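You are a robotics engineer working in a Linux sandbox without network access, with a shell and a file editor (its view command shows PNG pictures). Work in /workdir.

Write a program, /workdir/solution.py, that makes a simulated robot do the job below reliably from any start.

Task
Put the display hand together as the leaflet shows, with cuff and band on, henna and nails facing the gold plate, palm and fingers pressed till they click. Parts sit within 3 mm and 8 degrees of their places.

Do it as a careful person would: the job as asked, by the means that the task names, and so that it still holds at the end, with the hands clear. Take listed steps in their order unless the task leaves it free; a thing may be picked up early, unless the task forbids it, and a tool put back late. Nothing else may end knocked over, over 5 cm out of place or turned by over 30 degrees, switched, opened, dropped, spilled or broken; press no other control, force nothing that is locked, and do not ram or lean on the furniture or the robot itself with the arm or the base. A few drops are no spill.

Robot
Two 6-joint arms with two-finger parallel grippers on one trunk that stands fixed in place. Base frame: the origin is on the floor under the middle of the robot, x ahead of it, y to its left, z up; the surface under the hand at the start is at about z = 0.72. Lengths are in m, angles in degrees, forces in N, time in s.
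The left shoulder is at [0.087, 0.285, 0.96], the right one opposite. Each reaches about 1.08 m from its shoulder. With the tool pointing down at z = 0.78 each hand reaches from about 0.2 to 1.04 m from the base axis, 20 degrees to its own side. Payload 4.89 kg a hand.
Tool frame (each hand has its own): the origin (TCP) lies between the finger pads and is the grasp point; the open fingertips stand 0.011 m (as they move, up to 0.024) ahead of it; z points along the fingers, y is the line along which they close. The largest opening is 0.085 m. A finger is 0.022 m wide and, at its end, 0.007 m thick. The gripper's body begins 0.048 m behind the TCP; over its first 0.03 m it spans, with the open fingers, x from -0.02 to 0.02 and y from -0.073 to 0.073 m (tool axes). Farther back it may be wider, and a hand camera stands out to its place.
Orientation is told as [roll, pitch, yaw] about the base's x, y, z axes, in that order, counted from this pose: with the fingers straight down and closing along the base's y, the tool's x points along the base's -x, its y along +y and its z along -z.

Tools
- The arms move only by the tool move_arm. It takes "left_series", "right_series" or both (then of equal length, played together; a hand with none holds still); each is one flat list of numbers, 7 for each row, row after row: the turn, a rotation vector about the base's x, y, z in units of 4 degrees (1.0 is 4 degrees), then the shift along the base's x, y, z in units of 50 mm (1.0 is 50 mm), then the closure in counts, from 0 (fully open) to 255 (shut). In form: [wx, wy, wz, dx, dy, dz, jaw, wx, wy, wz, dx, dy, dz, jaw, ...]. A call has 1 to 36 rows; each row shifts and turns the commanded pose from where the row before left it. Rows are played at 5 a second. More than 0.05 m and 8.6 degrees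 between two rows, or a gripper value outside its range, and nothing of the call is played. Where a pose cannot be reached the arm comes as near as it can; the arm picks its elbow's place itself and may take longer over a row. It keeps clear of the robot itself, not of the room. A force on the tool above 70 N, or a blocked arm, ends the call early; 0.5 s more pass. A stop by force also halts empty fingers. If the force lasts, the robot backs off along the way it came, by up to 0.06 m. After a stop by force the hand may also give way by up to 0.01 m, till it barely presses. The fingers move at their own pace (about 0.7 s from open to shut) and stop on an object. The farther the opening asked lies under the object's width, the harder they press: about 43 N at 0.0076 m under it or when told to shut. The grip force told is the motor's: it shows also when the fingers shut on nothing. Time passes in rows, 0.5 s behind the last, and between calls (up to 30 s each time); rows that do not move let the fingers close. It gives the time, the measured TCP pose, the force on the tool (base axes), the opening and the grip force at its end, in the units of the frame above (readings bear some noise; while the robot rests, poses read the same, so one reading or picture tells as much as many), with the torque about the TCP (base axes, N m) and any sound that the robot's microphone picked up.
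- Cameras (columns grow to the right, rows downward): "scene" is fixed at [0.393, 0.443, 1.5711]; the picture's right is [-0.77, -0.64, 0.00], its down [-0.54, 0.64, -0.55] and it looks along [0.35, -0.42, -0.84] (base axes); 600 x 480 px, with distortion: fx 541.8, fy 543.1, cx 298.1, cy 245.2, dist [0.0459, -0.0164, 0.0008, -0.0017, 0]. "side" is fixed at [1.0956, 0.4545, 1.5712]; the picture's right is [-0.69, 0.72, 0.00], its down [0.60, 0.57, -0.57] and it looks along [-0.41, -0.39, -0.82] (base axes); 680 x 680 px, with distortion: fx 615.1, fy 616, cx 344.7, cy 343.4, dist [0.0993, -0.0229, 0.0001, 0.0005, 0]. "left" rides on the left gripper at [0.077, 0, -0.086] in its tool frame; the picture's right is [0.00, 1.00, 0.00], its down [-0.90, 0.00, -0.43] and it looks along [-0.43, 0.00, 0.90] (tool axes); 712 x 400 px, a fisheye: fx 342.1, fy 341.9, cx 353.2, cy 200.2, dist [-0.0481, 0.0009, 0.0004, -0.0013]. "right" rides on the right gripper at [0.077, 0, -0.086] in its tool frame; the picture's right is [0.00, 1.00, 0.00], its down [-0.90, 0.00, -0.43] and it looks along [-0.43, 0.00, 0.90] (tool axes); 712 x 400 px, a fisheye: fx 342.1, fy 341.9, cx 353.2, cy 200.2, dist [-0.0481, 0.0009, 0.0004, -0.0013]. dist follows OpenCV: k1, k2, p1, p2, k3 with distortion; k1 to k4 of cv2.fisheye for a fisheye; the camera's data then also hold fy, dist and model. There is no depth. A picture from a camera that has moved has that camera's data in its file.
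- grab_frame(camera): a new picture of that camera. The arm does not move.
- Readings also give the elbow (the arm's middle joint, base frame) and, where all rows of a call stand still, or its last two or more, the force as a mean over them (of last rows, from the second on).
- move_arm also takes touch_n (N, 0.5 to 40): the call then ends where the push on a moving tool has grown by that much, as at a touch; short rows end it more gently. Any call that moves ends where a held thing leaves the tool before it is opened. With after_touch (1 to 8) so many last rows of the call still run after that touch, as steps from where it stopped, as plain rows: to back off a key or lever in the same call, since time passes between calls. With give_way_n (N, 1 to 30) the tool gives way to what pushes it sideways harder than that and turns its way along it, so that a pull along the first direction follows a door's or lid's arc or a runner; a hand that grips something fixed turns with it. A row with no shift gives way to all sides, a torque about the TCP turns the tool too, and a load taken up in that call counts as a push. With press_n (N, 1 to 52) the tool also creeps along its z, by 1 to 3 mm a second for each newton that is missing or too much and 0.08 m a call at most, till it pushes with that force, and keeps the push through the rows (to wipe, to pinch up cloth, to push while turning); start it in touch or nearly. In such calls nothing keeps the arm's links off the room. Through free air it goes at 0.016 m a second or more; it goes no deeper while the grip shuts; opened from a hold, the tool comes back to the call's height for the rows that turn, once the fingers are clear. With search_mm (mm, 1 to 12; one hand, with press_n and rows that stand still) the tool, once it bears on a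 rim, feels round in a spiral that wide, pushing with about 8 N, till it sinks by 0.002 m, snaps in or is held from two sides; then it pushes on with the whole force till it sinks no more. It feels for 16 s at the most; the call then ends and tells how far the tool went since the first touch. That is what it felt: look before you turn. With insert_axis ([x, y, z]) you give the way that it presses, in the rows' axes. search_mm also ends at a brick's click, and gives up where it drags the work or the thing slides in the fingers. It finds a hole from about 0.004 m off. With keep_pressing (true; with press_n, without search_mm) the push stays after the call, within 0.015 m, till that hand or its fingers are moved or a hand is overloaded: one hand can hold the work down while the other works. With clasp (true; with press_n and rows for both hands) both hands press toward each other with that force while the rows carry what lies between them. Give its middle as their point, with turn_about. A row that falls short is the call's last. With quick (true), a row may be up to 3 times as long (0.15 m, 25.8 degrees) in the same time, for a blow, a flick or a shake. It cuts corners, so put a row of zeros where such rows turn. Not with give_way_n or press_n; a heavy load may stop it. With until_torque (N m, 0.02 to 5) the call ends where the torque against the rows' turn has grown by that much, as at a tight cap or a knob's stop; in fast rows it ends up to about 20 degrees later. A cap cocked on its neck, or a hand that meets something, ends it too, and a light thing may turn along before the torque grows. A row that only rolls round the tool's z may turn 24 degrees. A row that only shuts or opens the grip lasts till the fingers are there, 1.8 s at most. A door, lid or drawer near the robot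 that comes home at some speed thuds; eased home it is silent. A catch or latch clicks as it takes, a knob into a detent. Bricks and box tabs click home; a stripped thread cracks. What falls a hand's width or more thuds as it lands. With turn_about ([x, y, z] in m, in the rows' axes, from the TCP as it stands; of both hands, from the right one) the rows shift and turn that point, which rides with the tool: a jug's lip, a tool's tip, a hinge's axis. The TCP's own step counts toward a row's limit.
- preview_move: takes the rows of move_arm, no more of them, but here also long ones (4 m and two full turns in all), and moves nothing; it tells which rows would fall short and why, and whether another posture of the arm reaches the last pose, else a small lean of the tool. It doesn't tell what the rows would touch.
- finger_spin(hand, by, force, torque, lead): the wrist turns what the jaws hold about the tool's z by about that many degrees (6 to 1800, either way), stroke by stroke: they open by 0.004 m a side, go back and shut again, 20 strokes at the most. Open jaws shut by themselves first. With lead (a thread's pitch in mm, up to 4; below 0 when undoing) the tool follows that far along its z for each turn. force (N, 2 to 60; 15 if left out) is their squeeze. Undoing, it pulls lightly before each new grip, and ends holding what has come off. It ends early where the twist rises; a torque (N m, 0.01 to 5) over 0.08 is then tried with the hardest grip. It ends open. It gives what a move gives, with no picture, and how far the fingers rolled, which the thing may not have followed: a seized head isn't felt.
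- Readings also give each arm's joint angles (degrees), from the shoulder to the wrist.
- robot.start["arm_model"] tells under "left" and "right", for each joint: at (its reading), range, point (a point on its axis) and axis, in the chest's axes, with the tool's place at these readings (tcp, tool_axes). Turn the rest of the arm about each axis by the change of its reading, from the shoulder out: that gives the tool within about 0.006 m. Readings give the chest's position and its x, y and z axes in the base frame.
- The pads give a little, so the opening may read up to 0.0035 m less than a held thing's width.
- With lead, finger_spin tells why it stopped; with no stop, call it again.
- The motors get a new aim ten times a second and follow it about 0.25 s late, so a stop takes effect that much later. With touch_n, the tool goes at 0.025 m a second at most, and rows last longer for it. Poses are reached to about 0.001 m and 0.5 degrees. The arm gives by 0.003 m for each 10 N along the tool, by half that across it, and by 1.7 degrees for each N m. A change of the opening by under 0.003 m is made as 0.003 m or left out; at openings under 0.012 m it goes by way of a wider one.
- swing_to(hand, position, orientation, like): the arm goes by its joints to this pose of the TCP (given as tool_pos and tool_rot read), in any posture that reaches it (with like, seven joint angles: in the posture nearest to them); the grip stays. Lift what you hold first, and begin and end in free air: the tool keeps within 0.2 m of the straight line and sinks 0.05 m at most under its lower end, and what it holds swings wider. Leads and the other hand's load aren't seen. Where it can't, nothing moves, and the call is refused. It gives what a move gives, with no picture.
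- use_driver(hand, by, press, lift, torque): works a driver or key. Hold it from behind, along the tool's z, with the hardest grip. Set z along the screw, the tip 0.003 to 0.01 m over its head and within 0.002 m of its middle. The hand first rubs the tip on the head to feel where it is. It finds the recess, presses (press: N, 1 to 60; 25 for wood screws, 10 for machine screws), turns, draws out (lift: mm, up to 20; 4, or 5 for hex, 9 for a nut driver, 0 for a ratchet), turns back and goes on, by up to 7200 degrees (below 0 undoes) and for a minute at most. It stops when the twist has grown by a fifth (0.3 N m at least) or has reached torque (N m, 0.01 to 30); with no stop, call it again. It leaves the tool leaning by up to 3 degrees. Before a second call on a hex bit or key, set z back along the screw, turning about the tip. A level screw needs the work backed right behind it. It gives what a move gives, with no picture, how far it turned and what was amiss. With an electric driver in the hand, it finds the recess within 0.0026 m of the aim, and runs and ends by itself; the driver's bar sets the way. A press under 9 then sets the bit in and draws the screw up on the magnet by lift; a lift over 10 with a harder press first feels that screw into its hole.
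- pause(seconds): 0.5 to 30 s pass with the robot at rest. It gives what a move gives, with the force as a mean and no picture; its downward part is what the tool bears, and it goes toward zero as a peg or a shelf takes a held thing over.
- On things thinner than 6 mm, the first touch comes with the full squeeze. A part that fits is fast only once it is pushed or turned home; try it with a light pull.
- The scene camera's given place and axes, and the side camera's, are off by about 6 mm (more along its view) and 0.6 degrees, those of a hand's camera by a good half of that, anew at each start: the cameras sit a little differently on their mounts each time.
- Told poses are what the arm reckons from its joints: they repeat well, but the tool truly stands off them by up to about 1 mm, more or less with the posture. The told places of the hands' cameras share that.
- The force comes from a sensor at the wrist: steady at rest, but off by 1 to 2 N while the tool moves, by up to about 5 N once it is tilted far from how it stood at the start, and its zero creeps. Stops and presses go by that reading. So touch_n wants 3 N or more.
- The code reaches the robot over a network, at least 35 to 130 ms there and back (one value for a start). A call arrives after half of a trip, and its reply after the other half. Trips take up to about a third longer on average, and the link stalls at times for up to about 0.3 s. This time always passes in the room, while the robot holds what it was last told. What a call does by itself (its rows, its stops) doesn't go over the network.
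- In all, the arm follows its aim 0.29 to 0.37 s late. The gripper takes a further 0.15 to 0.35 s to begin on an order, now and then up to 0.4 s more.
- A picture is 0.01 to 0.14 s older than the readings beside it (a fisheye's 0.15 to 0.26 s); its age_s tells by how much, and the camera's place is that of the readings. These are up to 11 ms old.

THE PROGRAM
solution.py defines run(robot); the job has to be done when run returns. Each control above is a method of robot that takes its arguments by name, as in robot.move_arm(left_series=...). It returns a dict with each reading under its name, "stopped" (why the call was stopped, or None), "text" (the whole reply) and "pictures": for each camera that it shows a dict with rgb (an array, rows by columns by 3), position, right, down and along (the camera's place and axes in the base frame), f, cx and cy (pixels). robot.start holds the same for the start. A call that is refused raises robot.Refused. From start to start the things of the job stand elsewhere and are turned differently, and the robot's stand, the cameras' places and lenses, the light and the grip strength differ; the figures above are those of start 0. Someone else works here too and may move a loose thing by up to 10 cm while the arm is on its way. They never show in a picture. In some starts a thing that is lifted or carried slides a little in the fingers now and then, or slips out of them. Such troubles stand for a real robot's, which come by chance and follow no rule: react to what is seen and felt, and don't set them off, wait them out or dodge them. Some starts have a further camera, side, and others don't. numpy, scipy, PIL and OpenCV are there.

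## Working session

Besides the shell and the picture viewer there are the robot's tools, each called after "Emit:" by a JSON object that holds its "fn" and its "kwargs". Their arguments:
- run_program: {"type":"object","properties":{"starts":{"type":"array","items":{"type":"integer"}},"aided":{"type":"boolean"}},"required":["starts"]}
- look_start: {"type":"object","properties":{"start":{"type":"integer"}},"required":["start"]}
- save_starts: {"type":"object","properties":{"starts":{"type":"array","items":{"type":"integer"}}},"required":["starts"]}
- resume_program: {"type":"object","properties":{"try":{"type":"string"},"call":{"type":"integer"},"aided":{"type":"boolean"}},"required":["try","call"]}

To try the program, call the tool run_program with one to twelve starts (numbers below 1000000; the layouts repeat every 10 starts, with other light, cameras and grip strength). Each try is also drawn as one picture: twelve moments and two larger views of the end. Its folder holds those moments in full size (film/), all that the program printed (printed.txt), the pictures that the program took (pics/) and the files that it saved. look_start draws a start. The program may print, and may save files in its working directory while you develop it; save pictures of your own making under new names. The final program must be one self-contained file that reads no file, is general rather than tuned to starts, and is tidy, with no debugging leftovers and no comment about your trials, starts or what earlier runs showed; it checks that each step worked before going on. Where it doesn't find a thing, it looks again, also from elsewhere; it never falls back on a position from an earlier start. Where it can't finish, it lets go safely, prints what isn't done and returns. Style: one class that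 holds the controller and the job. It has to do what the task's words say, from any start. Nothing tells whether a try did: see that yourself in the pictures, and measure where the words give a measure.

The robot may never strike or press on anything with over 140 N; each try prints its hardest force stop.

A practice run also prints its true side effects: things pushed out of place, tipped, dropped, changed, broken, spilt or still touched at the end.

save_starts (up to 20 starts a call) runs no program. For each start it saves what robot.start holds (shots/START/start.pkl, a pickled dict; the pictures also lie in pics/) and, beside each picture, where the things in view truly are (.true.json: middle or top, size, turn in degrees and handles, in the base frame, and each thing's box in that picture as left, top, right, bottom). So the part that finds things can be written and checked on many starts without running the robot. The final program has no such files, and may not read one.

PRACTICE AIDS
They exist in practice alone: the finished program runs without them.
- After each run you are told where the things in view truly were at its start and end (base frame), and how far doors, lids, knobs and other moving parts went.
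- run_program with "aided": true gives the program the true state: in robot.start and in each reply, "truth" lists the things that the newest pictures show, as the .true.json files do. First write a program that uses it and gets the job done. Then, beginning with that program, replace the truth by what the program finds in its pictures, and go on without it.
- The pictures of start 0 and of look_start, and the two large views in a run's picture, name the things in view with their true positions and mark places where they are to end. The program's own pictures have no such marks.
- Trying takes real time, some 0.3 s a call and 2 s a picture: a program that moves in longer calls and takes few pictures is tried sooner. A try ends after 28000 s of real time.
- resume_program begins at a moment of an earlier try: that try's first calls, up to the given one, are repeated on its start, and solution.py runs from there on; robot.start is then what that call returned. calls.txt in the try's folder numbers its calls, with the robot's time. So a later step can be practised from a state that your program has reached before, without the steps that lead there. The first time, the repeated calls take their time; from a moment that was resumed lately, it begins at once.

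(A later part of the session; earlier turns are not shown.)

```bash
cd /workdir && cat src/i_handle.py src/z_run.py dev/dbg.py dev/dv.py
```

```text
    # ---- Picking up, setting down, handing over ----

    def place(self, name):
        if name not in self.poses:
            raise RuntimeError(f"the {name} is not to be seen")
        return self.poses[name]

    def middle(self, name):
        return apply(self.place(name), self.shapes[name].middle)

    def upright(self, name):
        return self.place(name)[2, 2] > 0.9

    def confirm(self, name, views):
        """Measures a part anew. The last view must show it about where it was."""
        shape, screens = self.shapes[name], self.screens([name])
        pose, _ = self.fit(shape, self.poses[name], views, (4, 4, 0.5, 1.5, 1.5, 5), screens=screens)
        _, share = self.fit(shape, pose, views[-1:], (1,) * 6, (3,), screens)
        self.log("confirm", name, pose, share)
        if share < 0.35:
            raise RuntimeError(f"the {name} is not where it was")
        self.poses[name] = pose
        if name in FINGERS:
            rolled, agreement = self.face_nail(name, pose, views)
            if agreement > 0.5:
                self.poses[name] = rolled

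    def pinch(self, contact, across, up, lean, depth, width):
        """The tool's pose to close across a contact point, with the pads' lowest corner this deep under it."""
        cos, sin = np.cos(np.radians(lean)), abs(np.sin(np.radians(lean)))
        aside = max(0.011 - depth / (cos + sin), 0) * min(abs(lean) / 35, 1)
        back = (depth - (0.011 - aside) * sin) / cos
        return (frame(contact, -up, np.cross(up, across)) @ turn(lean * Y)
                @ shift((np.sign(lean) * aside, 0, back - self.tip(width))))

    @staticmethod
    def fitting_grasp(name):
        """How the right hand holds the palm or a finger to fit it: the tool's pose in the part's frame."""
        if name == "palm":
            return frame((0.024, 0, 0.071), -Z, X)
        if name == "thumb":
            return frame((-0.01, 0, 0.054), -Z, -X)
        return frame((FINGERS[name].length - 3) * MM * Z, -Z, X)

    def grasps(self, name, for_fitting):
        """Ways to take a part where it is, each with a cost."""
        pose = self.place(name)
        if for_fitting and name in (*FINGERS, "palm"):
            width = WIDTHS.get(name, WIDTHS["shaft"])
            yield Record(pose=pose @ self.fitting_grasp(name), width=width, opening=width + 0.018, cost=0, direct=True)
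        elif self.upright(name):
            height, depth = HOLDS.get(name, (45, 10))
            width = WIDTHS.get(name, WIDTHS["shaft"])
            flat = name in ("palm", "thumb")
            leans = [0] if for_fitting else [0, 10, -10, 20, -20, 30, -30, 38, -38, 46, -46]
            for yaw, lean in product(range(90, 450, 180 if flat else 15), leans):
                across = pose[:3, :3] @ heading(yaw)
                grasp = self.pinch(apply(pose, height * MM * Z), across, pose[:3, 2], lean, depth * MM, width)
                yield Record(pose=grasp, width=width, opening=width + 0.016, cost=abs(lean) / 10, direct=for_fitting)
        elif name == "palm":
            up = pose[:3, 1] * np.sign(pose[2, 1])
            for side, lean in product((1, -1), (0, 10, -10)):
                contact = apply(pose, (-0.021, 0, 0.039)) + 0.008 * up
                grasp = self.pinch(contact, side * pose[:3, 2], up, lean, 0.004, 0.078)
                yield Record(pose=grasp, width=0.078, opening=WIDE, cost=abs(lean) / 5, direct=True)
        else:
            axis = pose[:3, 2]
            across = unit(np.cross(Z, axis))
            places = [8, 3, 13] + [place for place in (30, 40, 50) if name != "thumb"]
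            for place, side, lean, spare in product(places, (1, -1), (0, 15, 30, -10), (0.014, 0.007)):
                width = WIDTHS["collar" if place < 16 else "shaft"]
                grasp = self.pinch(apply(pose, place * MM * Z), side * across, np.cross(axis, across), -side * lean,
                                   width / 2 - 0.002, width)
                cost = abs(place - 8) / 6 + abs(lean) / 15 + (spare < 0.01) + 0.5 * (grasp[:3, 0] @ axis > 0)
                yield Record(pose=grasp, width=width, opening=width + spare, cost=cost, direct=place < 16)

    def room_above(self, hand, pose, grasp, balls):
        """The least gap on the way straight down to a pose and while the jaws close there."""
        gap = self.room(hand, pose, grasp.width, balls)
        for rise in (0, 0.015, 0.04, 0.1):
            if gap > 0:
                gap = min(gap, self.room(hand, shift(rise * Z) @ pose, grasp.opening, balls))
        return gap

    def free_grasps(self, hand, name, for_fitting=False):
        """The grasps that the hand can make: first the roomy ones by their cost, then the tight ones."""
        balls, ranked, tight = self.things([name, "post"] if name == "band" else [name]), [], []
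        for grasp in self.grasps(name, for_fitting):
            posture = self.posture(hand, grasp.pose)
            if posture:
                grasp.cost += (posture.wrist[2] / 150) ** 2 + 0.4 * self.tries * self.chance.random()
                ranked.append(grasp)
        for grasp in sorted(ranked, key=lambda grasp: grasp.cost):
            grasp.gap = self.room_above(hand, grasp.pose, grasp, balls)
            if grasp.gap > 3 * MM:
                yield grasp
            elif grasp.gap > 0:
                tight.append(grasp)
        yield from sorted(tight, key=lambda grasp: -grasp.gap)

    def take_hold(self, hand, name, pose, width):
        """Closes the jaws on a part that is at this pose."""
        self.grip(hand, 0)
        self.log("hold", name, self.width(hand), self.force(hand))
        if abs(self.width(hand) - width) > 0.004:
            raise RuntimeError(f"the {hand} hand has no proper hold of the {name}")
        self.held[hand] = Record(name=name, pose=inv(self.tool(hand)) @ pose, width=self.width(hand))

    def let_go(self, hand, spare=0.014):
        load, self.held[hand] = self.held[hand], None
        pose = self.tool(hand) @ load.pose
        self.grip(hand, load.width + spare)
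        return pose

    def pick(self, hand, name, grasp):
        self.park(self.other(hand))
        self.grip(hand, WIDE)
        expected = self.poses[name]
        self.travel(hand, shift(0.1 * Z) @ grasp.pose)
        views = []
        for rise in (0.04, 0):
            views.append(self.look(hand))
            self.confirm(name, views)
            pose = self.poses[name]
            if not self.upright(name) and self.shapes[name].round:
                pose = frame(pose[:3, 3], pose[:3, 2], expected[:3, 0])
            goal = shift(rise * Z) @ self.rested(name, pose) @ inv(expected) @ grasp.pose
            if not rise:
                self.grip(hand, grasp.opening)
                self.settle(hand, shift(0.035 * Z) @ goal)
            self.glide(hand, goal, 0.004, touch_n=7)
            if self.miss(hand, goal) > 0.003:
                raise RuntimeError(f"something is in the way over the {name}")
        self.take_hold(hand, name, self.poses[name], grasp.width)
        self.note_post()
        del self.poses[name]
        self.nudge(hand, 0.03 * Z, 0.005)

    def levelled(self, name, pose):
        """The resting pose, over the origin, that comes nearest to how a part is turned now."""
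        if name in FINGERS and name != "thumb" and abs(pose[2, 2]) < 0.7:
            up = unit(pose[2, :3] * [1, 1, 0]) - 0.035 * Z
        else:
            up = max((rest[2, :3] for rest, _ in self.rests(name)), key=lambda up: up @ pose[2, :3])
        level = np.eye(4)
        level[:3, :3] = Rotation.align_vectors([Z], [pose[:3, :3] @ up])[0].as_matrix() @ pose[:3, :3]
        level = level @ shift(-self.shapes[name].middle)
        return shift(-apply(level, self.shapes[name].skin)[:, 2].min() * Z) @ level

    def free_places(self, name, pose):
        """Clear resting poses for a part in reach of both arms; the bench is kept for the stand."""
        level = self.levelled(name, pose)
        radius = norm(apply(level, self.shapes[name].skin)[:, :2], axis=1).max()
        spots = np.pad(self.grid((0.3, -0.05), (0.8, 0.34), 0.02).reshape(-1, 2), ((0, 0), (0, 1)))
        gaps = cKDTree(self.things([name])[:, :2]).query(spots[:, :2])[0] - radius
        costs = from_bench = norm(spots[:, :2] - BENCH, axis=1)
        clear = (gaps > 0.025) & (np.abs(self.off_board(spots)) > radius + 0.005) & (self.stretch("right", spots) < 0.83)
        if name != "stand":
            clear &= from_bench > radius + 0.14
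            costs = norm(spots[:, :2] - SHELF, axis=1) - 5 * np.minimum(gaps, 0.06)
        spots = spots[clear][np.argsort(costs[clear])]
        facing = 180 - np.degrees(np.arctan2(level[1, 0], level[0, 0]))
        for yaw, spot in product((0, 45, -45, 90, -90, 135, -135, 180), spots[:20:5]):
            yield shift(spot + self.level(spot) * Z) @ turn((facing + yaw) * Z) @ level

    def set_down(self, hand, goal):
        name = self.held[hand].name
        goal = goal @ inv(self.held[hand].pose)
        self.travel(hand, shift(0.05 * Z) @ goal, 0.04)
        self.glide(hand, shift(-0.01 * Z) @ goal, 0.002, touch_n=5)
        self.log("set_down", name, (self.tool(hand) - goal)[:3, 3] / MM)
        self.poses[name] = self.rested(name, self.let_go(hand))
        self.nudge(hand, 0.08 * Z)

    def carry_near(self, name):
        """The left hand brings a part to where the right one can work on it."""
        grasps = self.left_grasps(name, 30)
        pose, balls = self.poses[name], self.things([name])
        for goal, grasp in product(self.free_places(name, pose), grasps):
            if self.room_above("left", goal @ inv(pose) @ grasp.pose, grasp, balls) > 3 * MM:
                self.pick("left", name, grasp)
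                return self.set_down("left", goal)
        raise RuntimeError(f"no way to bring the {name} near")

    def put_away(self, hand):
        """Sets down what a hand holds at any clear place."""
        load, balls = self.held[hand], self.things()
        grasp = Record(width=load.width, opening=load.width + 0.014)
        self.park(self.other(hand))
        for goal in self.free_places(load.name, frame((0, 0, 0), -Z, -X) @ load.pose):
            if self.room_above(hand, goal @ inv(load.pose), grasp, balls) > 3 * MM:
                return self.set_down(hand, goal)
        raise RuntimeError(f"no place to set the {load.name} down")

    def meeting_places(self, name):
        """Poses in the air where the right hand can take what the left one holds, the easiest first."""
        load, grasp, balls = self.held["left"], self.fitting_grasp(name), self.things()
        ranked = []
        for x, y, height, azimuth, dip, roll in product((0.56, 0.63), (0.03, 0.1), (0.15, 0.2), range(-180, -29, 30),
                                                        (-15, -35, -55), range(0, 360, 30)):
            pose = frame((x, y, self.table + height), heading(azimuth, dip), Z) @ turn(roll * Z)
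            postures = [self.posture("left", pose @ inv(load.pose)), self.posture("right", pose @ grasp)]
            if all(postures):
                strain = sum(norm((posture.wrist - (0, 90, 0)) / (60, 50, 130)) ** 4 for posture in postures)
                ranked.append((strain + 4 * height, pose))
        for _, pose in sorted(ranked, key=lambda each: each[0])[:300]:
            giving, taking = pose @ inv(load.pose), pose @ grasp
            left = np.vstack([balls, self.arm_balls("left", giving, load.width)])
            if (all(self.room("left", giving @ shift(-back * Z), WIDE, balls, load, 0.04) > 0.02
                    and self.room("right", taking @ shift(-back * Z), WIDE, balls, None, 0.04) > 0.02
                    for back in (0, 0.07)) and self.room("right", taking @ shift(-0.03 * Z), 0.04, left) > 0.005):
                yield pose

    def hand_over(self, name):
        """The right hand takes the palm or a finger from the left one, the way it is to be fitted."""
        shape, load, grasp = self.shapes[name], self.held["left"], self.fitting_grasp(name)
        width = WIDTHS.get(name, WIDTHS["shaft"])
        self.grip("right", width + 0.03)
        for _ in range(3):
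            for pose in islice(self.meeting_places(name), 0, 40, 8):
                if self.reach("left", pose @ inv(load.pose), 0.04) and self.reach("right", pose @ grasp @ shift(-0.06 * Z), 0.04):
                    break
            else:
                break
            views = [self.look(hand) for hand in HANDS]
            pose = self.refit("left", views)
            if name in FINGERS:
                pose, agreement = self.face_nail(name, pose, views)
                self.log("nail", name, agreement, turn_between(self.tool("left") @ load.pose, pose) @ pose[:3, 2])
            load.pose = inv(self.tool("left")) @ pose
            if not self.reach("right", pose @ grasp @ shift(-0.042 * Z), 0.04):
                self.park("right")
                continue
            views[1] = self.look("right")
            pose, _ = self.fit(shape, pose, views[1:], (1, 1, 1, 0.3, 0.3, 0.3), (5, 3))
            if name in FINGERS:
                pose, agreement = self.face_nail(name, pose, views[1:])
                self.log("nail", name, agreement, turn_between(self.tool("left") @ load.pose, pose) @ pose[:3, 2])
            self.grip("right", width + 0.016)
            self.glide("right", pose @ grasp, 0.005, touch_n=8)
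            if self.miss("right", pose @ grasp) > 0.004:
                raise RuntimeError(f"the right hand met the {name} on its way")
            self.settle("right", pose @ grasp)
            self.take_hold("right", name, pose, width)
            self.let_go("left")
            return self.glide("left", self.tool("left") @ shift(-0.07 * Z))
        raise RuntimeError(f"no place to hand the {name} over")

    def refit(self, hand, views):
        """Measures the part in a hand, which may have slid or swung in the jaws."""
        load, tool = self.held[hand], self.tool(hand)
        fits = []
        for swing, slide in ((0, 0), (7, 0), (-7, 0), (16, 0), (-16, 0), (0, 0.007), (0, -0.007)):
            guess = tool @ turn(swing * Y, 0.016 * Z) @ load.pose @ shift(slide * Z)
            fits.append(self.fit(self.shapes[load.name], guess, views, (5,) * 6, (12, 8, 5, 3), self.screens()))
        pose, share = fits[np.argmax([share + 0.03 * (number == 0) for number, (_, share) in enumerate(fits)])]
        self.log("refit", load.name, pose, np.array([each[1] for each in fits]), (pose - tool @ load.pose)[:3, 3] / MM)
        if share < 0.35:
            raise RuntimeError(f"the {load.name} is not to be made out in the {hand} hand")
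        return pose

    def take(self, name):
        """Gets a part into the right hand, the way it is to be fitted."""
        for _ in range(4):
            grasp = next(self.free_grasps("right", name, True), None) if self.upright(name) else None
            if grasp:
                return self.pick("right", name, grasp)
            grasp = self.left_grasps(name, 1)[0]
            if grasp.direct:
                self.pick("left", name, grasp)
                return self.hand_over(name)
            self.carry_near(name)
        raise RuntimeError(f"no way to take the {name}")

    # ---- Getting at a part that lies too far away or too close to something ----

    def left_grasps(self, name, count):
        """Some grasps for the left hand; till there is one, the part is drawn nearer and into the open."""
        for _ in range(8):
            grasps = list(islice(self.free_grasps("left", name), count))
            if grasps:
                return grasps
            self.park("right")
            stroke = next(self.strokes(name), None)
            if stroke:
                self.drag(*stroke)
            else:
                self.pull_board()
            self.survey()
        raise RuntimeError(f"the {name} stays out of reach")

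    def strokes(self, name):
        """Ways to drag a part under the fingertips, the best first: the tool's pose as it touches, and the shift."""
        skin, balls = apply(self.place(name), self.shapes[name].skin), self.things([name])
        low = cKDTree(balls[balls[:, 2] < skin[:, 2].max() + 0.01, :2])
        top = skin[skin[:, 2] > skin[:, 2].max() - 1.5 * MM]
        cover = cKDTree(top).query_ball_point(top, 0.008, return_length=True)
        top = top[cover > 0.6 * cover.max()]
        presses = []
        for contact in top[::len(top) // 150 + 1]:
            across = heading(self.bearing("left", contact) + 90)
            poses = (self.pinch(contact, across, Z, -lean, 0, 0) for lean in (0, 35, 43, 50))
            presses += islice(((contact, pose) for pose in poses if self.posture("left", shift(0.03 * Z) @ pose)), 1)

        def unease(way):
            gap = low.query((skin + way)[::4, :2])[0].min()
            return max(self.stretch("left", skin.mean(0) + way) - 0.85, 0) + 0.5 * max(0.04 - gap, 0), gap

        before, tightest = unease(np.zeros(3))
        ranked = []
        for azimuth in range(0, 360, 10):
            for length in np.arange(0.005, 0.125, 0.005):
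                after, gap = unease(length * heading(azimuth))
                if gap < min(tightest - MM, 0.005):
                    break
                for contact, pose in presses:
                    off_centre = norm((contact - skin.mean(0) - 0.012 * heading(azimuth))[:2])
                    gain = before - after - length * (0.05 + 300 * off_centre * length)
                    ranked.append((gain, pose, length * heading(azimuth)))
        for gain, pose, way in sorted(ranked, key=lambda each: -each[0])[:2000]:
            stops = (shift(share * way + rise * Z) @ pose for share, rise in product((0, 0.5, 1), (0, 0.03)))
            if gain > MM and all(self.room("left", stop, 0, balls) > 2 * MM for stop in stops):
                yield pose, way

    def drag(self, pose, way):
        self.grip("left", 0)
        self.travel("left", shift(0.03 * Z) @ pose)
        self.glide("left", shift(-0.005 * Z) @ pose, 0.002, touch_n=4)
        self.log("drag", (self.tool("left") - pose)[:3, 3] / MM, way / MM, self.force("left"))
        self.nudge("left", -0.004 * Z)
        self.nudge("left", way, 0.005)
        self.log("dragged", (self.tool("left") - pose)[:3, 3] / MM, self.force("left"))
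        self.nudge("left", 0.035 * Z)

    def pull_board(self):
        """Draws the board a little nearer by the band's post, without taking it out of its place."""
        leeway = 0.042 - norm((self.board.pose - self.board.home)[:3, 3])
        grasp = next(self.free_grasps("left", "post"), None)
        if leeway < 0.005 or not grasp:
            raise RuntimeError("the board can't be drawn nearer")
        self.grip("left", grasp.opening)
        self.travel("left", shift(0.04 * Z) @ grasp.pose)
        self.glide("left", grasp.pose, 0.004, touch_n=7)
        self.take_hold("left", "post", self.poses["post"], grasp.width)
        self.nudge("left", -leeway * heading(self.bearing("left", grasp.pose[:3, 3]) - 8), 0.003)
        self.log("pulled", leeway, (self.tool("left") - grasp.pose)[:3, 3] / MM, self.force("left"))
        self.let_go("left")
        self.nudge("left", 0.05 * Z)



def run(robot):
    DisplayHand(robot).run()




import pickle, traceback, time as _t
np.set_printoptions(precision=2, suppress=True, linewidth=200)
def _key(t): return t['name'].split()[1] if t['name'].startswith('wooden') else t['name'].split()[-1]
class Spy:
    def __init__(s, robot): s.r = robot; s.start = robot.start; s.Refused = robot.Refused; s.truth = {}; s.n = 0; s.add(robot.start); s.start = robot.start if robot.start.get('pictures') else {**robot.start, 'pictures': {h: robot.grab_frame(camera=h)['pictures'][h] for h in HANDS}}
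    def add(s, r): s.truth.update({_key(t): t for t in r.get('truth', [])}); return r
    def __getattr__(s, k):
        def f(**a): s.n += 1; return s.add(getattr(s.r, k)(**a))
        return f
class Dbg(DisplayHand):
    nfit = 0
    def log(s, *items):
        o = []
        for it in items:
            if isinstance(it, np.ndarray) and it.shape == (4, 4):
                t = s.robot.truth.get(items[1]); m = apply(it, s.shapes[items[1]].middle)
                o.append(f"err{((m - t['centre']) / MM).round(1)} yaw {np.degrees(np.arctan2(it[1, 0], it[0, 0])):.1f}/{t['yaw']:.0f} tilt {np.degrees(np.arccos(min(1,it[2, 2]))):.1f}/{t.get('tilt')}" if t else f"at{(m / MM).round(1)}")
            else: o.append(f"{it:.4g}" if isinstance(it, (float, np.floating)) else str(it)[:90])
        with open('log.txt', 'a') as f: print(f"{s.robot.n} f{s.nfit}", *o, file=f)
    def fit(s, shape, guess, views, *a, **k):
        r = super().fit(shape, guess, views, *a, **k)
        if not any(f.name == 'candidates' for f in traceback.extract_stack(limit=3)):
            s.nfit += 1; name = [n for n, v in s.shapes.items() if v is shape][0]
            pickle.dump((name, guess, [Record(**{**vars(v), 'image': v.image.clip(0, 255).round().astype(np.uint8)}) for v in views], a, k, r, s.robot.truth, s.poses), open(f'fit{s.nfit}.pkl', 'wb'))
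        return r
    def save(s):
        pickle.dump({k: v for k, v in vars(s).items() if k not in ('robot', 'shapes', 'reading')}, open(f'state{s.robot.n}.pkl', 'wb')); s.log('STATE')
    def load(s, f): vars(s).update(pickle.load(open(f, 'rb'))); s.robot.n = int(f.split('state')[-1][:-4])
    def attempt(s, step, *rec):
        if rec: s.reading = s.robot.pause(seconds=0.5); s.save(); s.log('STEP', getattr(step, 'args', None) or step.__name__, s.reading['time'], round(_t.time() - T0))
        return super().attempt(step, *rec)
    def go(s, names):
        for n in names:
            if not s.attempt(partial(s.mount, n), s.free_hands, s.withdraw, s.survey): break
T0 = _t.time()
def run(robot): Dbg(Spy(robot)).run()
import sys,glob,pickle,json,time; sys.path.insert(0,'/workdir/dev')
from sol import *
from vis import grid
np.set_printoptions(precision=2,suppress=True,linewidth=200)
D=DisplayHand.__new__(DisplayHand); D.shapes=D.kit()
cal=pickle.load(open('/workdir/dev/cal.pkl','rb'))
def toolpose(r,h):
    T=shift(r[h+'_tool_pos']); T[:3,:3]=Rotation.from_euler('xyz',r[h+'_tool_rot'],degrees=True).as_matrix()@np.diag([-1.,1,-1]); return T
CUBE=D.mesh([D.block((0,0,0),(1,1,1))]).triangles/MM
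def boxtris(b,m=0): return ((b[:,0]-m)[:,None,None]+CUBE*(b[:,1]-b[:,0]+2*m)[:,None,None]).reshape(-1,3,3)
def key(t): return t['name'].split()[1] if t['name'].startswith('wooden') else t['name'].split()[-1]
def oldview(f,s=None):
    d=pickle.load(open(f,'rb')); h,c=list(d['rep']['pictures'].items())[0]
    T=shift(c['position']); T[:3,:3]=Rotation.from_matrix(np.stack([c['right'],c['down'],c['along']],1)).as_matrix(); told=T
    if s is not None: x=cal[s,h]; T=T@shift(x[:3]*MM)@turn(x[3:])
    scr=np.vstack([apply(toolpose(d['last'],g),boxtris(D.gripper_boxes(d['last'][g+'_gripper_width'])[:-1],MM)) for g in HANDS])
    return Record(hand=h,pose=T,told=told,tool=toolpose(d['last'],h),width=d['last'][h+'_gripper_width'],image=cv2.GaussianBlur(c['rgb'].astype(np.float32),(0,0),0.6),focal=np.array([c['f'],c['fy']]),centre=np.array([c['cx'],c['cy']]),dist=np.array(c['dist']),screens=scr,truth={key(t):t for t in d['rep'].get('truth',[])},last=d['last'])
def draw(view,items,size=350,screens=(),centre=None,half=None):
    out=[D.outline(view,sh,T,np.vstack([view.screens,*screens])) for sh,T in items]
    px=D.project(view,np.vstack([apply(T,sh.skin) for sh,T in items])); c=(px.min(0)+px.max(0))/2; hw=(px.max(0)-px.min(0)).max()/2+12
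    if centre is not None: c=D.project(view,centre); hw=half
    k=size/(2*hw); M=np.array([[k,0,size/2-k*c[0]],[0,k,size/2-k*c[1]]])
    im=cv2.warpAffine(view.image[...,::-1].clip(0,255).astype(np.uint8),M,(size,size),flags=cv2.INTER_CUBIC)
    for o,col in zip(out,[(0,255,0),(255,255,0),(255,0,255)]*5):
        for p in o[1]@M[:,:2].T+M[:,2]: cv2.circle(im,tuple((p*16).round().astype(int).tolist()),10,col,-1,cv2.LINE_AA,4)
    return im
def truthpose(n,t,roll=0):
    sh=D.shapes[n]; R=turn(t['yaw']*Z)
    if n=='palm' and t['tilt']>45: R=R@turn(90*X)
    elif t['tilt']>45: R=turn(roll*Z)@turn(92*X)
    return shift(t['centre'])@R@shift(-sh.middle)
def getfit(run,i):
    n,g,V,a,k,r,T,P=pickle.load(open(glob.glob(f'/workdir/runs/{run}*/fit{i}.pkl')[0],'rb'))
    for v in V: v.image=v.image.astype(np.float32)
    return Record(name=n,guess=g,views=V,a=a,k=k,pose=r[0],share=r[1],truth=T,poses=P)
def show(ims,n=3,f='a'): cv2.imwrite(f'/workdir/w/{f}.png',grid(ims,n))
```

```bash
cd /workdir && cat dev/lg.sh; grep -n "STEP" runs/021_start2/log.txt; awk '$1>=1014' runs/021_start2/log.txt | grep -v -E "register|found|push" | cut -c1-190 | head -120
```

```text
#!/bin/bash
# lg.sh RUN [grep -v pattern]
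grep -vE "${2:-STATE}" /workdir/runs/$1/log.txt | sed -E 's/stopped in row.*/TOUCH/; s/ +/ /g; s/\[ /[/g; s/ \]/]/g; s/ None//' | cut -c1-150
2:1 f0 STEP first_look 1.2 1
13:64 f2 STEP lay_out 126.3 132
24:116 f12 STEP ('cuff',) 233 240
43:192 f34 STEP ('palm',) 377.6 383
85:361 f66 STEP ('thumb',) 689.8 676
114:457 f96 STEP ('index',) 837.3 806
153:590 f134 STEP ('middle',) 1025 983
184:680 f160 STEP ('ring',) 1148 1093
237:851 f206 STEP ('little',) 1383 1314
288:1014 f258 STEP ('band',) 1608 1521
505:1964 f602 STEP withdraw 3074 3072
1014 f258 STATE
1014 f258 STEP ('band',) 1608 1521
1014 f258 TROUBLE the band is not to be seen
1055 f259 stand stand err[ 0.2 -0.5 -0.9] yaw 179.6/180 tilt 0.4/0 0.7149
1062 f261 confirm band err[-0.1 -0.1  0.3] yaw -0.0/0 tilt 0.7/0 0.7048
1065 f263 confirm band err[0.1 0.1 0.1] yaw -0.0/0 tilt 2.1/0 0.824
1072 f263 hold band 0.0203 [-1.9 -0.7 -0.3]
1087 f264 watch palm err[-0.1 -0.2 -0.4] yaw 179.1/179 tilt 0.3/0 0.5697 [-0.65  1.03 -0.  ]
1087 f273 refit band err[ 0.2  0.9 -0.6] yaw -60.5/-68 tilt 5.9/2 [0.58 0.6  0.58 0.5  0.56 0.36 0.6 ] [-0.78  0.96 -0.13]
1087 f273 align band [-0.08  1.06 -0.1 ] [ 4.67  3.62 -0.12]
1099 f274 watch palm err[ 0.2 -0.3 -0.4] yaw 179.2/179 tilt 0.3/0 0.5754 [ 0.25 -0.06 -0.  ]
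1099 f283 refit band err[ 0.5  0.6 -0.5] yaw -59.9/-67 tilt 3.3/5 [0.55 0.52 0.49 0.55 0.51 0.37 0.54] [0.39 0.4  0.01]
1099 f283 align band [ 0.25  0.73 -0.07] [3.34 0.08 0.23]
1111 f284 watch palm err[-0.1 -0.3 -0.4] yaw 179.3/179 tilt 0.3/0 0.565 [-0.26 -0.08 -0.  ]
1111 f293 refit band err[-0.8 -0.2 -0.4] yaw -60.4/-68 tilt 3.8/8 [0.57 0.52 0.58 0.45 0.58 0.41 0.57] [-0.7  -0.9  -0.14]
1111 f293 align band [-0.76 -0.86  0.09] [ 3.77 -0.65 -0.34]
1123 f294 watch palm err[-0.  -0.3 -0.4] yaw 179.4/179 tilt 0.3/0 0.5285 [ 0.06 -0.02 -0.  ]
1123 f303 refit band err[ 0.2 -0.5 -0.1] yaw -60.3/-67 tilt 1.0/12 [0.61 0.57 0.59 0.57 0.57 0.35 0.58] [ 0.38  0.52 -0.29]
1123 f303 align band [ 0.16  0.6  -0.63] [-0.18 -0.97 -0.46]
1133 f303 lowered band 30.32 [-1.  -2.6 -1.8] stopped in row 24 (right hand): the force on the tool changed by as much as was asked; the
1146 f304 watch palm err[ 0.1 -0.3 -0.4] yaw 179.3/179 tilt 0.3/0 0.5593 [ 0.09  0.08 -0.  ]
1146 f313 refit band err[-0.2  0.1 -0.6] yaw -59.8/-67 tilt 1.0/12 [0.58 0.57 0.58 0.56 0.55 0.34 0.6 ] [ 0.31 -0.01  0.18]
1146 f313 align band [0.59 0.14 0.85] [0.95 0.18 0.13]
1156 f313 lowered band 33.31 [-0.6 -1.8 -1.4] stopped in row 22 (right hand): the force on the tool changed by as much as was asked; the
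1169 f314 watch palm err[ 0.  -0.2 -0.4] yaw 179.3/179 tilt 0.3/0 0.553 [-0.08  0.08 -0.  ]
1169 f323 refit band err[-0.4  0.3 -0.4] yaw -59.8/-66 tilt 0.8/13 [0.59 0.58 0.57 0.55 0.54 0.32 0.6 ] [-0.07  0.7   0.32]
1169 f323 align band [0.51 0.16 0.06] [-0.56  0.54  0.08]
1179 f323 lowered band 33.42 [-0.5 -2.6 -1.1] stopped in row 22 (right hand): the force on the tool changed by as much as was asked; the
1192 f324 watch palm err[-0.1 -0.2 -0.4] yaw 179.4/179 tilt 0.3/0 0.5656 [-0.14 -0.02 -0.  ]
1192 f333 refit band err[ 0.   0.2 -0.4] yaw -58.1/-67 tilt 1.4/12 [0.53 0.54 0.56 0.48 0.53 0.36 0.55] [-0.17 -0.91 -0.55]
1192 f333 align band [ 0.12 -0.8  -0.95] [ 1.19 -0.68  1.67]
1201 f333 lowered band 33.83 [-0.2 -0.9 -2.1] stopped in row 23 (right hand): the force on the tool changed by as much as was asked; the
1214 f334 watch palm err[-0.1 -0.4 -0.4] yaw 179.3/179 tilt 0.3/0 0.5624 [ 0.05 -0.22 -0.  ]
1214 f343 refit band err[-0.7 -0.3 -0.3] yaw -58.2/-66 tilt 2.2/13 [0.56 0.56 0.54 0.55 0.55 0.4  0.39] [-0.05  0.28  0.07]
1214 f343 align band [0.24 0.65 0.12] [-2.21  0.35  0.08]
1224 f343 lowered band 30.04 [-0.7 -0.9 -1.8] stopped in row 26 (right hand): the force on the tool changed by as much as was asked; the
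1237 f344 watch palm err[-0.1  0.8 -0.4] yaw 179.4/179 tilt 0.3/0 0.5506 [ 0.03  0.24 -0.  ]
1237 f353 refit band err[0.2 0.7 0.1] yaw -56.9/-67 tilt 1.7/11 [0.51 0.51 0.55 0.51 0.51 0.37 0.54] [0.08 0.28 0.22]
1237 f353 align band [ 0.3  -0.27  0.55] [ 0.7  -1.55  1.49]
1247 f353 lowered band 46.41 [-0.2 -0.3 -1.5] stopped in row 13 (right hand): the force on the tool changed by as much as was asked; the
1248 f353 TROUBLE the band doesn't go onto its seat
1256 f353 set_down band [ 0.27 -0.61  1.74]
1294 f354 stand stand err[-0.   0.1 -0.9] yaw 179.8/180 tilt 0.4/0 0.7788
1301 f356 confirm band err[ 0.3 -0.6  0.1] yaw -0.0/170 tilt 0.6/0 0.6787
1304 f358 confirm band err[ 0.6 -0.6 -0.1] yaw -0.0/170 tilt 1.8/0 0.7147
1310 f358 TROUBLE something is in the way over the band
1348 f359 stand stand err[-0.4  0.1 -0.9] yaw 179.8/180 tilt 0.4/0 0.7423
1355 f361 confirm band err[ 0.8 -0.6  0. ] yaw -0.0/170 tilt 1.3/0 0.6764
1358 f363 confirm band err[ 0.8 -0.3 -0.4] yaw -0.0/170 tilt 2.5/0 0.7445
1364 f363 TROUBLE something is in the way over the band
1401 f364 stand stand err[-0.5 -0.5 -0.9] yaw 179.8/180 tilt 0.4/0 0.7025
1408 f366 confirm band err[ 0.8 -0.5  0.3] yaw 0.0/170 tilt 2.7/0 0.7502
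1411 f368 confirm band err[ 0.8 -0.3  0.1] yaw -0.0/170 tilt 2.8/0 0.7635
1418 f368 hold band 0.022 [-1.1 -0.5 -0.2]
1433 f369 watch palm err[-0.2 -0.4 -0.4] yaw 179.2/179 tilt 0.3/0 0.567 [-0.1   0.85 -0.  ]
1433 f378 refit band err[-0.3  0.4 -0.3] yaw -75.2/95 tilt 5.0/2 [0.62 0.61 0.62 0.61 0.6  0.33 0.62] [-0.87  1.2  -0.65]
1433 f378 align band [-0.48  0.67 -0.87] [ 2.55  4.25 -0.16]
1445 f379 watch palm err[-0.  -0.3 -0.4] yaw 179.3/179 tilt 0.3/0 0.566 [ 0.16  0.06 -0.  ]
1445 f388 refit band err[-0.   0.7 -0.5] yaw -74.7/95 tilt 3.7/4 [0.56 0.54 0.57 0.47 0.54 0.33 0.56] [-0.07  0.48  0.24]
1445 f388 align band [-0.12  0.01  0.02] [3.7  0.28 0.31]
1457 f389 watch palm err[-0.1 -0.4 -0.4] yaw 179.3/179 tilt 0.3/0 0.5622 [-0.13 -0.12 -0.  ]
1457 f398 refit band err[-0.2 -0.3  0.1] yaw -75.1/95 tilt 2.4/8 [0.56 0.56 0.56 0.41 0.55 0.36 0.57] [-0.27 -0.12  0.24]
1457 f398 align band [-0.19  1.04  0.55] [2.39 0.29 0.1 ]
1467 f398 lowered band 19.64 [-1.9 -0.9 -1.5] stopped in row 32 (right hand): the force on the tool changed by as much as was asked; the
1480 f399 watch palm err[-0.1  0.6 -0.4] yaw 179.4/179 tilt 0.3/0 0.5597 [ 0.09 -0.02 -0.  ]
1480 f408 refit band err[-0.5 -0.2 -0.9] yaw -75.1/95 tilt 0.8/10 [0.54 0.54 0.54 0.47 0.51 0.35 0.49] [ 0.29  0.01 -0.3 ]
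1480 f408 align band [ 0.51 -0.04 -0.42] [-0.04 -0.84  0.12]
1490 f408 lowered band 17.84 [-1.5 -1.7 -2. ] stopped in row 33 (right hand): the force on the tool changed by as much as was asked; the
1503 f409 watch palm err[-0.1  0.7 -0.4] yaw 179.4/179 tilt 0.3/0 0.5616 [-0.02  0.08 -0.  ]
1503 f418 refit band err[-0.1 -0.3 -0.5] yaw -75.0/96 tilt 0.6/10 [0.51 0.48 0.53 0.49 0.52 0.33 0.38] [0.02 0.21 0.29]
1503 f418 align band [-0.09 -0.19  0.95] [ 0.61 -0.12  0.14]
1513 f418 lowered band 26.47 [-1.9 -2.8 -1.4] stopped in row 27 (right hand): the force on the tool changed by as much as was asked; the
1526 f419 watch palm err[-0.   0.4 -0.4] yaw 179.4/179 tilt 0.3/0 0.5748 [ 0.05 -0.24 -0.  ]
1526 f428 refit band err[-0.1  0.1  0. ] yaw -72.2/96 tilt 5.0/11 [0.48 0.48 0.51 0.47 0.52 0.35 0.45] [ 0.59 -0.19 -0.27]
1526 f428 align band [ 0.2  -0.45  0.51] [ 1.25 -4.85  2.95]
1538 f429 watch palm err[-0.1  0.6 -0.4] yaw 179.4/179 tilt 0.3/0 0.5558 [-0.07  0.16 -0.  ]
1538 f438 refit band err[-0.3  0.2 -0.4] yaw -72.3/97 tilt 4.5/12 [0.58 0.6  0.58 0.59 0.56 0.37 0.29] [-0.55 -0.07  0.1 ]
1538 f438 align band [-0.6   0.44  1.04] [1.5  4.26 0.18]
1550 f439 watch palm err[-0.1  0.8 -0.4] yaw 179.5/179 tilt 0.3/0 0.563 [-0.05  0.14 -0.  ]
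1550 f448 refit band err[-0.1  0.  -0.3] yaw -72.2/96 tilt 0.2/13 [0.54 0.54 0.56 0.53 0.54 0.33 0.29] [-0.11 -0.06  0.13]
1550 f448 align band [0.01 0.09 0.16] [ 0.07 -0.19 -0.03]
1560 f448 lowered band 29.65 [-2.2 -1.5 -1.7] stopped in row 25 (right hand): the force on the tool changed by as much as was asked; the
1573 f449 watch palm err[ 0.1  0.7 -0.4] yaw 179.6/179 tilt 0.3/0 0.5512 [ 0.2  -0.06 -0.  ]
1573 f458 refit band err[ 0.1  0.1 -0.1] yaw -73.7/96 tilt 1.1/12 [0.53 0.57 0.55 0.56 0.53 0.39 0.34] [ 0.15  0.33 -0.33]
1573 f458 align band [-0.13  0.13  0.4 ] [-0.76  0.81 -1.64]
1583 f458 lowered band 28.24 [-2.4 -1.9 -1.5] stopped in row 26 (right hand): the force on the tool changed by as much as was asked; the
1596 f459 watch palm err[ 0.1  0.6 -0.4] yaw 179.6/179 tilt 0.3/0 0.5583 [ 0.03 -0.1  -0.  ]
1596 f468 refit band err[ 0.1  0.3 -0.8] yaw -73.2/97 tilt 1.5/12 [0.56 0.56 0.55 0.48 0.53 0.34 0.36] [ 0.18 -0.07  0.22]
1596 f468 align band [-0.18  0.58 -0.33] [0.76 1.27 0.35]
1606 f468 lowered band 27.03 [-0.3 -1.3 -1. ] stopped in row 27 (right hand): the force on the tool changed by as much as was asked; the
1607 f468 TROUBLE the band doesn't go onto its seat
1615 f468 set_down band [-0.49 -0.28  1.9 ]
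1653 f469 stand stand err[-0.5 -0.1 -0.9] yaw -180.0/180 tilt 0.4/0 0.7401
1660 f471 confirm band err[-0.4  0.3  0.7] yaw 0.0/-8 tilt 3.3/0 0.696
1663 f473 confirm band err[0.  0.2 0.4] yaw 0.0/-8 tilt 0.6/0 0.7426
1670 f473 hold band 0.0217 [-1.6 -0.1 -0.1]
1685 f474 watch palm err[-0.1  0.5 -0.4] yaw 179.4/179 tilt 0.3/0 0.5624 [-0.06  0.35 -0.  ]
1685 f483 refit band err[0.4 1.2 0.2] yaw 15.4/8 tilt 4.9/1 [0.54 0.52 0.51 0.46 0.52 0.33 0.54] [ 0.05  0.79 -0.6 ]
1685 f483 align band [ 0.22  0.72 -0.32] [4.42 2.02 0.04]
1697 f484 watch palm err[-0.1  0.7 -0.4] yaw 179.4/179 tilt 0.3/0 0.5658 [ 0.01  0.21 -0.  ]
1697 f493 refit band err[ 0.1 -0.7 -0.7] yaw 15.4/8 tilt 4.8/4 [0.55 0.56 0.54 0.48 0.52 0.33 0.55] [-0.21 -0.9  -0.31]
1697 f493 align band [ 0.02 -0.35 -0.21] [4.42 1.88 0.06]
1709 f494 watch palm err[-0.2  0.5 -0.4] yaw 179.3/179 tilt 0.3/0 0.5613 [-0.1  -0.24 -0.  ]
1709 f503 refit band err[-0.2  0.1 -0.4] yaw 15.3/8 tilt 3.3/9 [0.58 0.49 0.55 0.42 0.55 0.28 0.31] [0.04 0.79 0.31]
1709 f503 align band [0.08 1.5  1.06] [ 2.47 -2.22  0.09]
1721 f504 watch palm err[-0.2  0.5 -0.4] yaw 179.4/179 tilt 0.3/0 0.5649 [ 0.03 -0.03 -0.  ]
1721 f513 refit band err[-0.7 -0.8 -0.4] yaw 14.9/8 tilt 3.7/11 [0.51 0.52 0.51 0.44 0.5  0.29 0.33] [-0.56 -0.48 -0.66]
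1721 f513 align band [-0.66 -0.2   0.1 ] [3.64 0.77 0.01]
1727 f513 lowered band 39.67 [-1.9 -2.7 -1.6] stopped in row 18 (right hand): the force on the tool changed by as much as was asked; the
1740 f514 watch palm err[-0.   0.4 -0.4] yaw 179.4/179 tilt 0.3/0 0.5588 [ 0.13 -0.05 -0.  ]
1740 f523 refit band err[-0.6  0.3 -0.5] yaw 14.9/8 tilt 1.4/15 [0.49 0.5  0.52 0.49 0.52 0.4  0.46] [0.43 0.77 0.5 ]
1740 f523 align band [ 0.46  1.72 -0.02] [ 0.76 -1.13 -0.02]
1747 f523 lowered band 34.43 [-1.  -1.4 -1. ] stopped in row 23 (right hand): the force on the tool changed by as much as was asked; the
1760 f524 watch palm err[-0.3  0.6 -0.4] yaw 179.4/179 tilt 0.3/0 0.5492 [-0.24  0.18 -0.  ]
1760 f533 refit band err[-0.8  0.  -0.2] yaw 14.4/8 tilt 4.2/15 [0.57 0.56 0.55 0.52 0.55 0.31 0.37] [-0.09  0.24  0.08]
1760 f533 align band [ 0.4  -0.08  0.31] [-4.18 -0.7  -0.17]
1772 f534 watch palm err[-0.   0.5 -0.4] yaw 179.4/179 tilt 0.3/0 0.5782 [ 0.24 -0.06 -0.  ]
1772 f543 refit band err[-0.   0.5 -0.7] yaw 14.5/8 tilt 0.2/11 [0.52 0.51 0.55 0.48 0.55 0.3  0.54] [ 0.46 -0.31 -0.1 ]
1772 f543 align band [-0.12 -0.28 -0.26] [ 0.23  0.07 -0.02]
1782 f543 lowered band 27.56 [-0.8 -1.8 -0.9] stopped in row 26 (right hand): the force on the tool changed by as much as was asked; the
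```

```bash
cd /workdir && grep -E "seated|nails" runs/021_start2/log.txt | cut -c1-190; echo; grep -E "seated|nails" runs/021_start6/log.txt | cut -c1-190; du -sh runs/021*; df -h . | tail -1
```

```text
191 f34 seated cuff err[ 0.3 -0.9 -0.8] yaw 179.6/174 tilt 1.4/0 0.7243 1 [0.63 0.37 0.5 ] [-1.4   0.01 -0.  ]
360 f66 seated palm err[-0.5  0.6 -0.4] yaw 179.3/179 tilt 0.3/0 0.6381 1 [ 0.36 -0.56  0.68] [-0.21 -0.27 -0.74]
439 f92 nails [-1.85 -1.85]
439 f92 seated thumb err[-0.3 -0.3 -1.2] yaw 178.2/167 tilt 2.6/0 0.7184 0.8694 [0.46 0.24 0.8 ] [ 2.62 -0.07 -1.85]
456 f96 nails [-2.7 -2.7]
456 f96 seated thumb err[ 0.3 -0.2 -1.4] yaw 177.4/168 tilt 2.2/0 0.7213 0.849 [ 0.22  0.16 -0.39] [ 2.16 -0.   -2.7 ]
534 f122 nails [-21.   0.]
534 f122 seated index err[-0.   0.6 -0.9] yaw 168.4/164 tilt 0.1/0 0.7505 0.8853 [-0.36  0.09  1.1 ] [  0.05   0.1  -11.5 ]
554 f126 nails [  6.5 -14.5]
554 f126 seated index err[ 0.8  1.  -0.7] yaw 173.4/175 tilt 0.2/0 0.7497 0.8802 [-0.52  0.21  1.26] [-0.2  -0.01 -6.5 ]
574 f130 nails [-9.  11.5]
574 f130 seated index err[ 0.3  0.6 -0.9] yaw -179.1/-178 tilt 0.0/0 0.7506 0.884 [-0.1   0.01  1.13] [-0.    0.03  1.  ]
589 f134 nails [11.5 -9.5]
589 f134 seated index err[ 0.   0.7 -0.9] yaw 178.9/-178 tilt 0.2/0 0.7511 0.882 [-0.27  0.09  0.06] [-0.13 -0.08 -1.  ]
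642 f152 nails [-17.5  -2. ]
642 f152 seated middle err[ 0.2  0.5 -0.4] yaw 172.5/167 tilt 0.1/0 0.7203 0.876 [ 0.09 -0.29  1.15] [-0.07 -0.07 -7.5 ]
662 f156 nails [  2.5 -12. ]
662 f156 seated middle err[ 0.1 -0.2 -0.4] yaw 178.0/172 tilt 0.2/0 0.748 0.8819 [-0.14  0.07  1.15] [-0.1   0.13 -2.  ]
679 f160 nails [-12.5   3. ]
679 f160 seated middle err[-0.1 -0.4 -0.5] yaw 178.5/172 tilt 0.2/0 0.7409 0.8697 [-0.28 -0.11  0.11] [-0.14  0.11 -1.5 ]
753 f186 nails [-20.  -3.]
753 f186 seated ring err[ 0.2 -0.4 -0.5] yaw 168.9/164 tilt 0.0/0 0.724 0.8893 [-0.14 -0.42  1.21] [  0.04  -0.02 -11.  ]
773 f190 nails [  4.5 -15. ]
773 f190 seated ring err[-0.  -0.1 -0.4] yaw 175.5/174 tilt 0.1/0 0.7305 0.8883 [-0.06 -0.33  1.33] [-0.11 -0.01 -4.5 ]
793 f194 nails [-13.5   6. ]
793 f194 seated ring err[ 0.1 -0.2 -0.4] yaw 176.5/177 tilt 0.1/0 0.7257 0.8811 [-0.16 -0.22  1.33] [ 0.   -0.09 -3.5 ]
813 f198 nails [  8.5 -10.5]
813 f198 seated ring err[ 0.2  0.4 -0.4] yaw 176.6/-180 tilt 0.1/0 0.729 0.8813 [0.09 0.39 1.27] [ 0.01 -0.09 -3.5 ]
833 f202 nails [-9.5 10.5]
833 f202 seated ring err[ 0.2  0.3 -0.3] yaw -180.0/-177 tilt 0.2/0 0.7161 0.8739 [0.04 0.24 1.37] [-0.15 -0.09 -0.  ]
850 f206 nails [10.5 -9. ]
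850 f206 seated ring err[ 0.3  0.1 -0.7] yaw -179.0/-177 tilt 0.1/0 0.7385 0.8831 [-0.01 -0.13  0.05] [-0.1  -0.02  1.  ]
937 f242 nails [ -3. -21.]
937 f242 seated little err[-0.4 -0.2 -0.6] yaw 167.9/165 tilt 0.1/0 0.6965 0.8848 [0.39 0.42 1.75] [ -0.13  -0.08 -12.  ]
957 f246 nails [-12.5   5.5]
957 f246 seated little err[-0.4 -0.2 -0.5] yaw 173.5/176 tilt 0.2/0 0.684 0.8779 [0.34 0.46 1.79] [-0.21 -0.09 -6.5 ]
977 f250 nails [10.5 -8. ]
977 f250 seated little err[-0.6 -0.1 -0.4] yaw 177.0/-177 tilt 0.2/0 0.715 0.8768 [0.29 0.46 1.91] [-0.17 -0.09 -3.  ]
997 f254 nails [-6. 12.]
997 f254 seated little err[-0.6  0.2 -0.7] yaw 179.6/-174 tilt 0.2/0 0.6804 0.8843 [ 0.28 -0.09  1.64] [-0.16 -0.17 -0.5 ]
1013 f258 nails [13.5 -5. ]
1013 f258 seated little err[-0.6  0.7 -0.7] yaw -177.0/-174 tilt 0.3/0 0.7223 0.8801 [0.35 0.11 0.6 ] [-0.31 -0.08  3.  ]
1963 f602 seated band err[-0.1 -1.2 -0.4] yaw -179.8/113 tilt 2.5/0 0.5483 1 [-0.36 -0.63  0.09] [-1.87  1.65  0.  ]

291 f47 seated cuff err[-0.6  0.3 -0.5] yaw -179.9/58 tilt 1.5/0 0.7251 1 [-0.26 -0.64  0.97] [-1.45  0.12  0.  ]
552 f78 seated palm err[-1.3 -0.2 -0.7] yaw -179.3/-179 tilt 0.2/0 0.6045 1 [ 0.28 -0.48  0.54] [-0.22 -0.05  0.21]
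640 f114 nails [4.86 4.86]
640 f114 seated thumb err[-0.6 -0.  -1.6] yaw -174.5/-170 tilt 1.6/0 0.6827 0.873 [ 0.58 -0.54  0.85] [-1.61 -0.12  4.86]
660 f118 nails [1.02 1.02]
660 f118 seated thumb err[-0.6 -0.3 -1.7] yaw -178.4/-174 tilt 1.6/0 0.6763 0.8746 [ 0.51 -0.39  0.75] [-1.62  0.02  1.02]
678 f122 nails [2.14 2.14]
678 f122 seated thumb err[-0.6 -0.2 -1.8] yaw -177.3/-174 tilt 1.2/0 0.7029 0.8657 [ 0.36 -0.26 -0.38] [-1.16 -0.01  2.14]
756 f148 nails [-19.5   1. ]
756 f148 seated index err[-0.   0.  -1.2] yaw 168.6/166 tilt 0.2/0 0.7586 0.8795 [-0.15 -0.26  1.15] [ -0.13   0.08 -12.  ]
776 f152 nails [  9. -14.]
776 f152 seated index err[-0.2  0.9 -1.2] yaw 174.6/176 tilt 0.2/0 0.7657 0.8745 [-0.35 -0.44  1.17] [-0.21 -0.07 -6.  ]
796 f156 nails [-10.  12.]
796 f156 seated index err[-0.   1.2 -1. ] yaw -178.9/-178 tilt 0.3/0 0.7434 0.8792 [-0.25 -0.3   1.34] [-0.28  0.01  0.5 ]
814 f160 nails [11.5 -9.5]
814 f160 seated index err[-0.2  0.5 -1.3] yaw -177.9/-178 tilt 0.3/0 0.7669 0.8809 [-0.31 -0.06  0.09] [-0.25  0.01  1.5 ]
867 f178 nails [ -2.5 -15. ]
867 f178 seated middle err[-0.3  1.  -0.7] yaw 172.6/167 tilt 0.1/0 0.7464 0.8787 [-0.41 -0.02  1.23] [ 0.06 -0.03 -8.  ]
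887 f182 nails [-10.   4.]
887 f182 seated middle err[-0.2  0.2 -0.7] yaw 179.6/175 tilt 0.2/0 0.7236 0.8822 [-0.34  0.18  1.18] [-0.2  -0.03 -1.  ]
905 f186 nails [  3.5 -10. ]
905 f186 seated middle err[-0.2 -0.  -0.8] yaw -178.9/175 tilt 0.2/0 0.7227 0.8705 [-0.29 -0.18  0.11] [-0.21 -0.    0.5 ]
986 f212 nails [-19.5  -2.5]
986 f212 seated ring err[-0.9  0.6 -0.6] yaw 168.6/165 tilt 0.1/0 0.7139 0.8972 [ 0.03 -0.12  1.28] [  0.01  -0.08 -12.  ]
1006 f216 nails [  5.  -14.5]
1006 f216 seated ring err[-0.8  1.  -0.7] yaw 177.6/176 tilt 0.2/0 0.7202 0.8891 [0.17 0.16 1.27] [-0.09 -0.21 -3.  ]
1026 f220 nails [-13.    5.5]
1026 f220 seated ring err[-0.9  1.1 -0.6] yaw 176.6/177 tilt 0.1/0 0.702 0.8928 [-0.    0.2   1.35] [-0.04 -0.1  -4.  ]
1046 f224 nails [  7.5 -10. ]
1046 f224 seated ring err[-1.1  0.5 -0.7] yaw -179.9/-180 tilt 0.1/0 0.7189 0.8901 [-0.06 -0.22  1.23] [-0.02 -0.14 -0.5 ]
1064 f228 nails [-10.5   8.5]
1064 f228 seated ring err[-0.8  0.8 -0.8] yaw -180.0/-180 tilt 0.1/0 0.7175 0.8851 [ 0.03 -0.03  0.14] [-0.08 -0.08 -0.5 ]
1205 f261 nails [-20.   -4.5]
1205 f261 seated little err[-0.6  0.6 -1. ] yaw 165.9/165 tilt 0.1/0 0.697 0.8981 [0.26 0.11 1.48] [ -0.01  -0.13 -14.5 ]
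1225 f265 nails [  4.5 -12.5]
1225 f265 seated little err[-0.6  0.8 -0.7] yaw 173.6/177 tilt 0.3/0 0.6922 0.8875 [0.16 0.32 1.71] [-0.2  -0.23 -7.  ]
1245 f269 nails [-9. 10.]
1245 f269 seated little err[-0.9  0.5 -0.9] yaw 179.6/-176 tilt 0.4/0 0.711 0.8826 [0.05 0.23 1.59] [-0.25 -0.28 -1.  ]
1262 f273 nails [10. -7.]
1262 f273 seated little err[-0.6  0.8 -0.8] yaw -178.4/-177 tilt 0.5/0 0.7156 0.8832 [0.25 0.04 0.62] [-0.47 -0.07  1.  ]
1375 f331 seated band err[-0.8 -0.4 -0.5] yaw -179.6/-67 tilt 3.4/0 0.5133 1 [ 0.04 -1.14  0.13] [-3.29  0.79 -0.01]
1.2G	runs/021_start2
245M	runs/021_start5
667M	runs/021_start6
/dev/vda        252G  5.7G   76G   7% /
```

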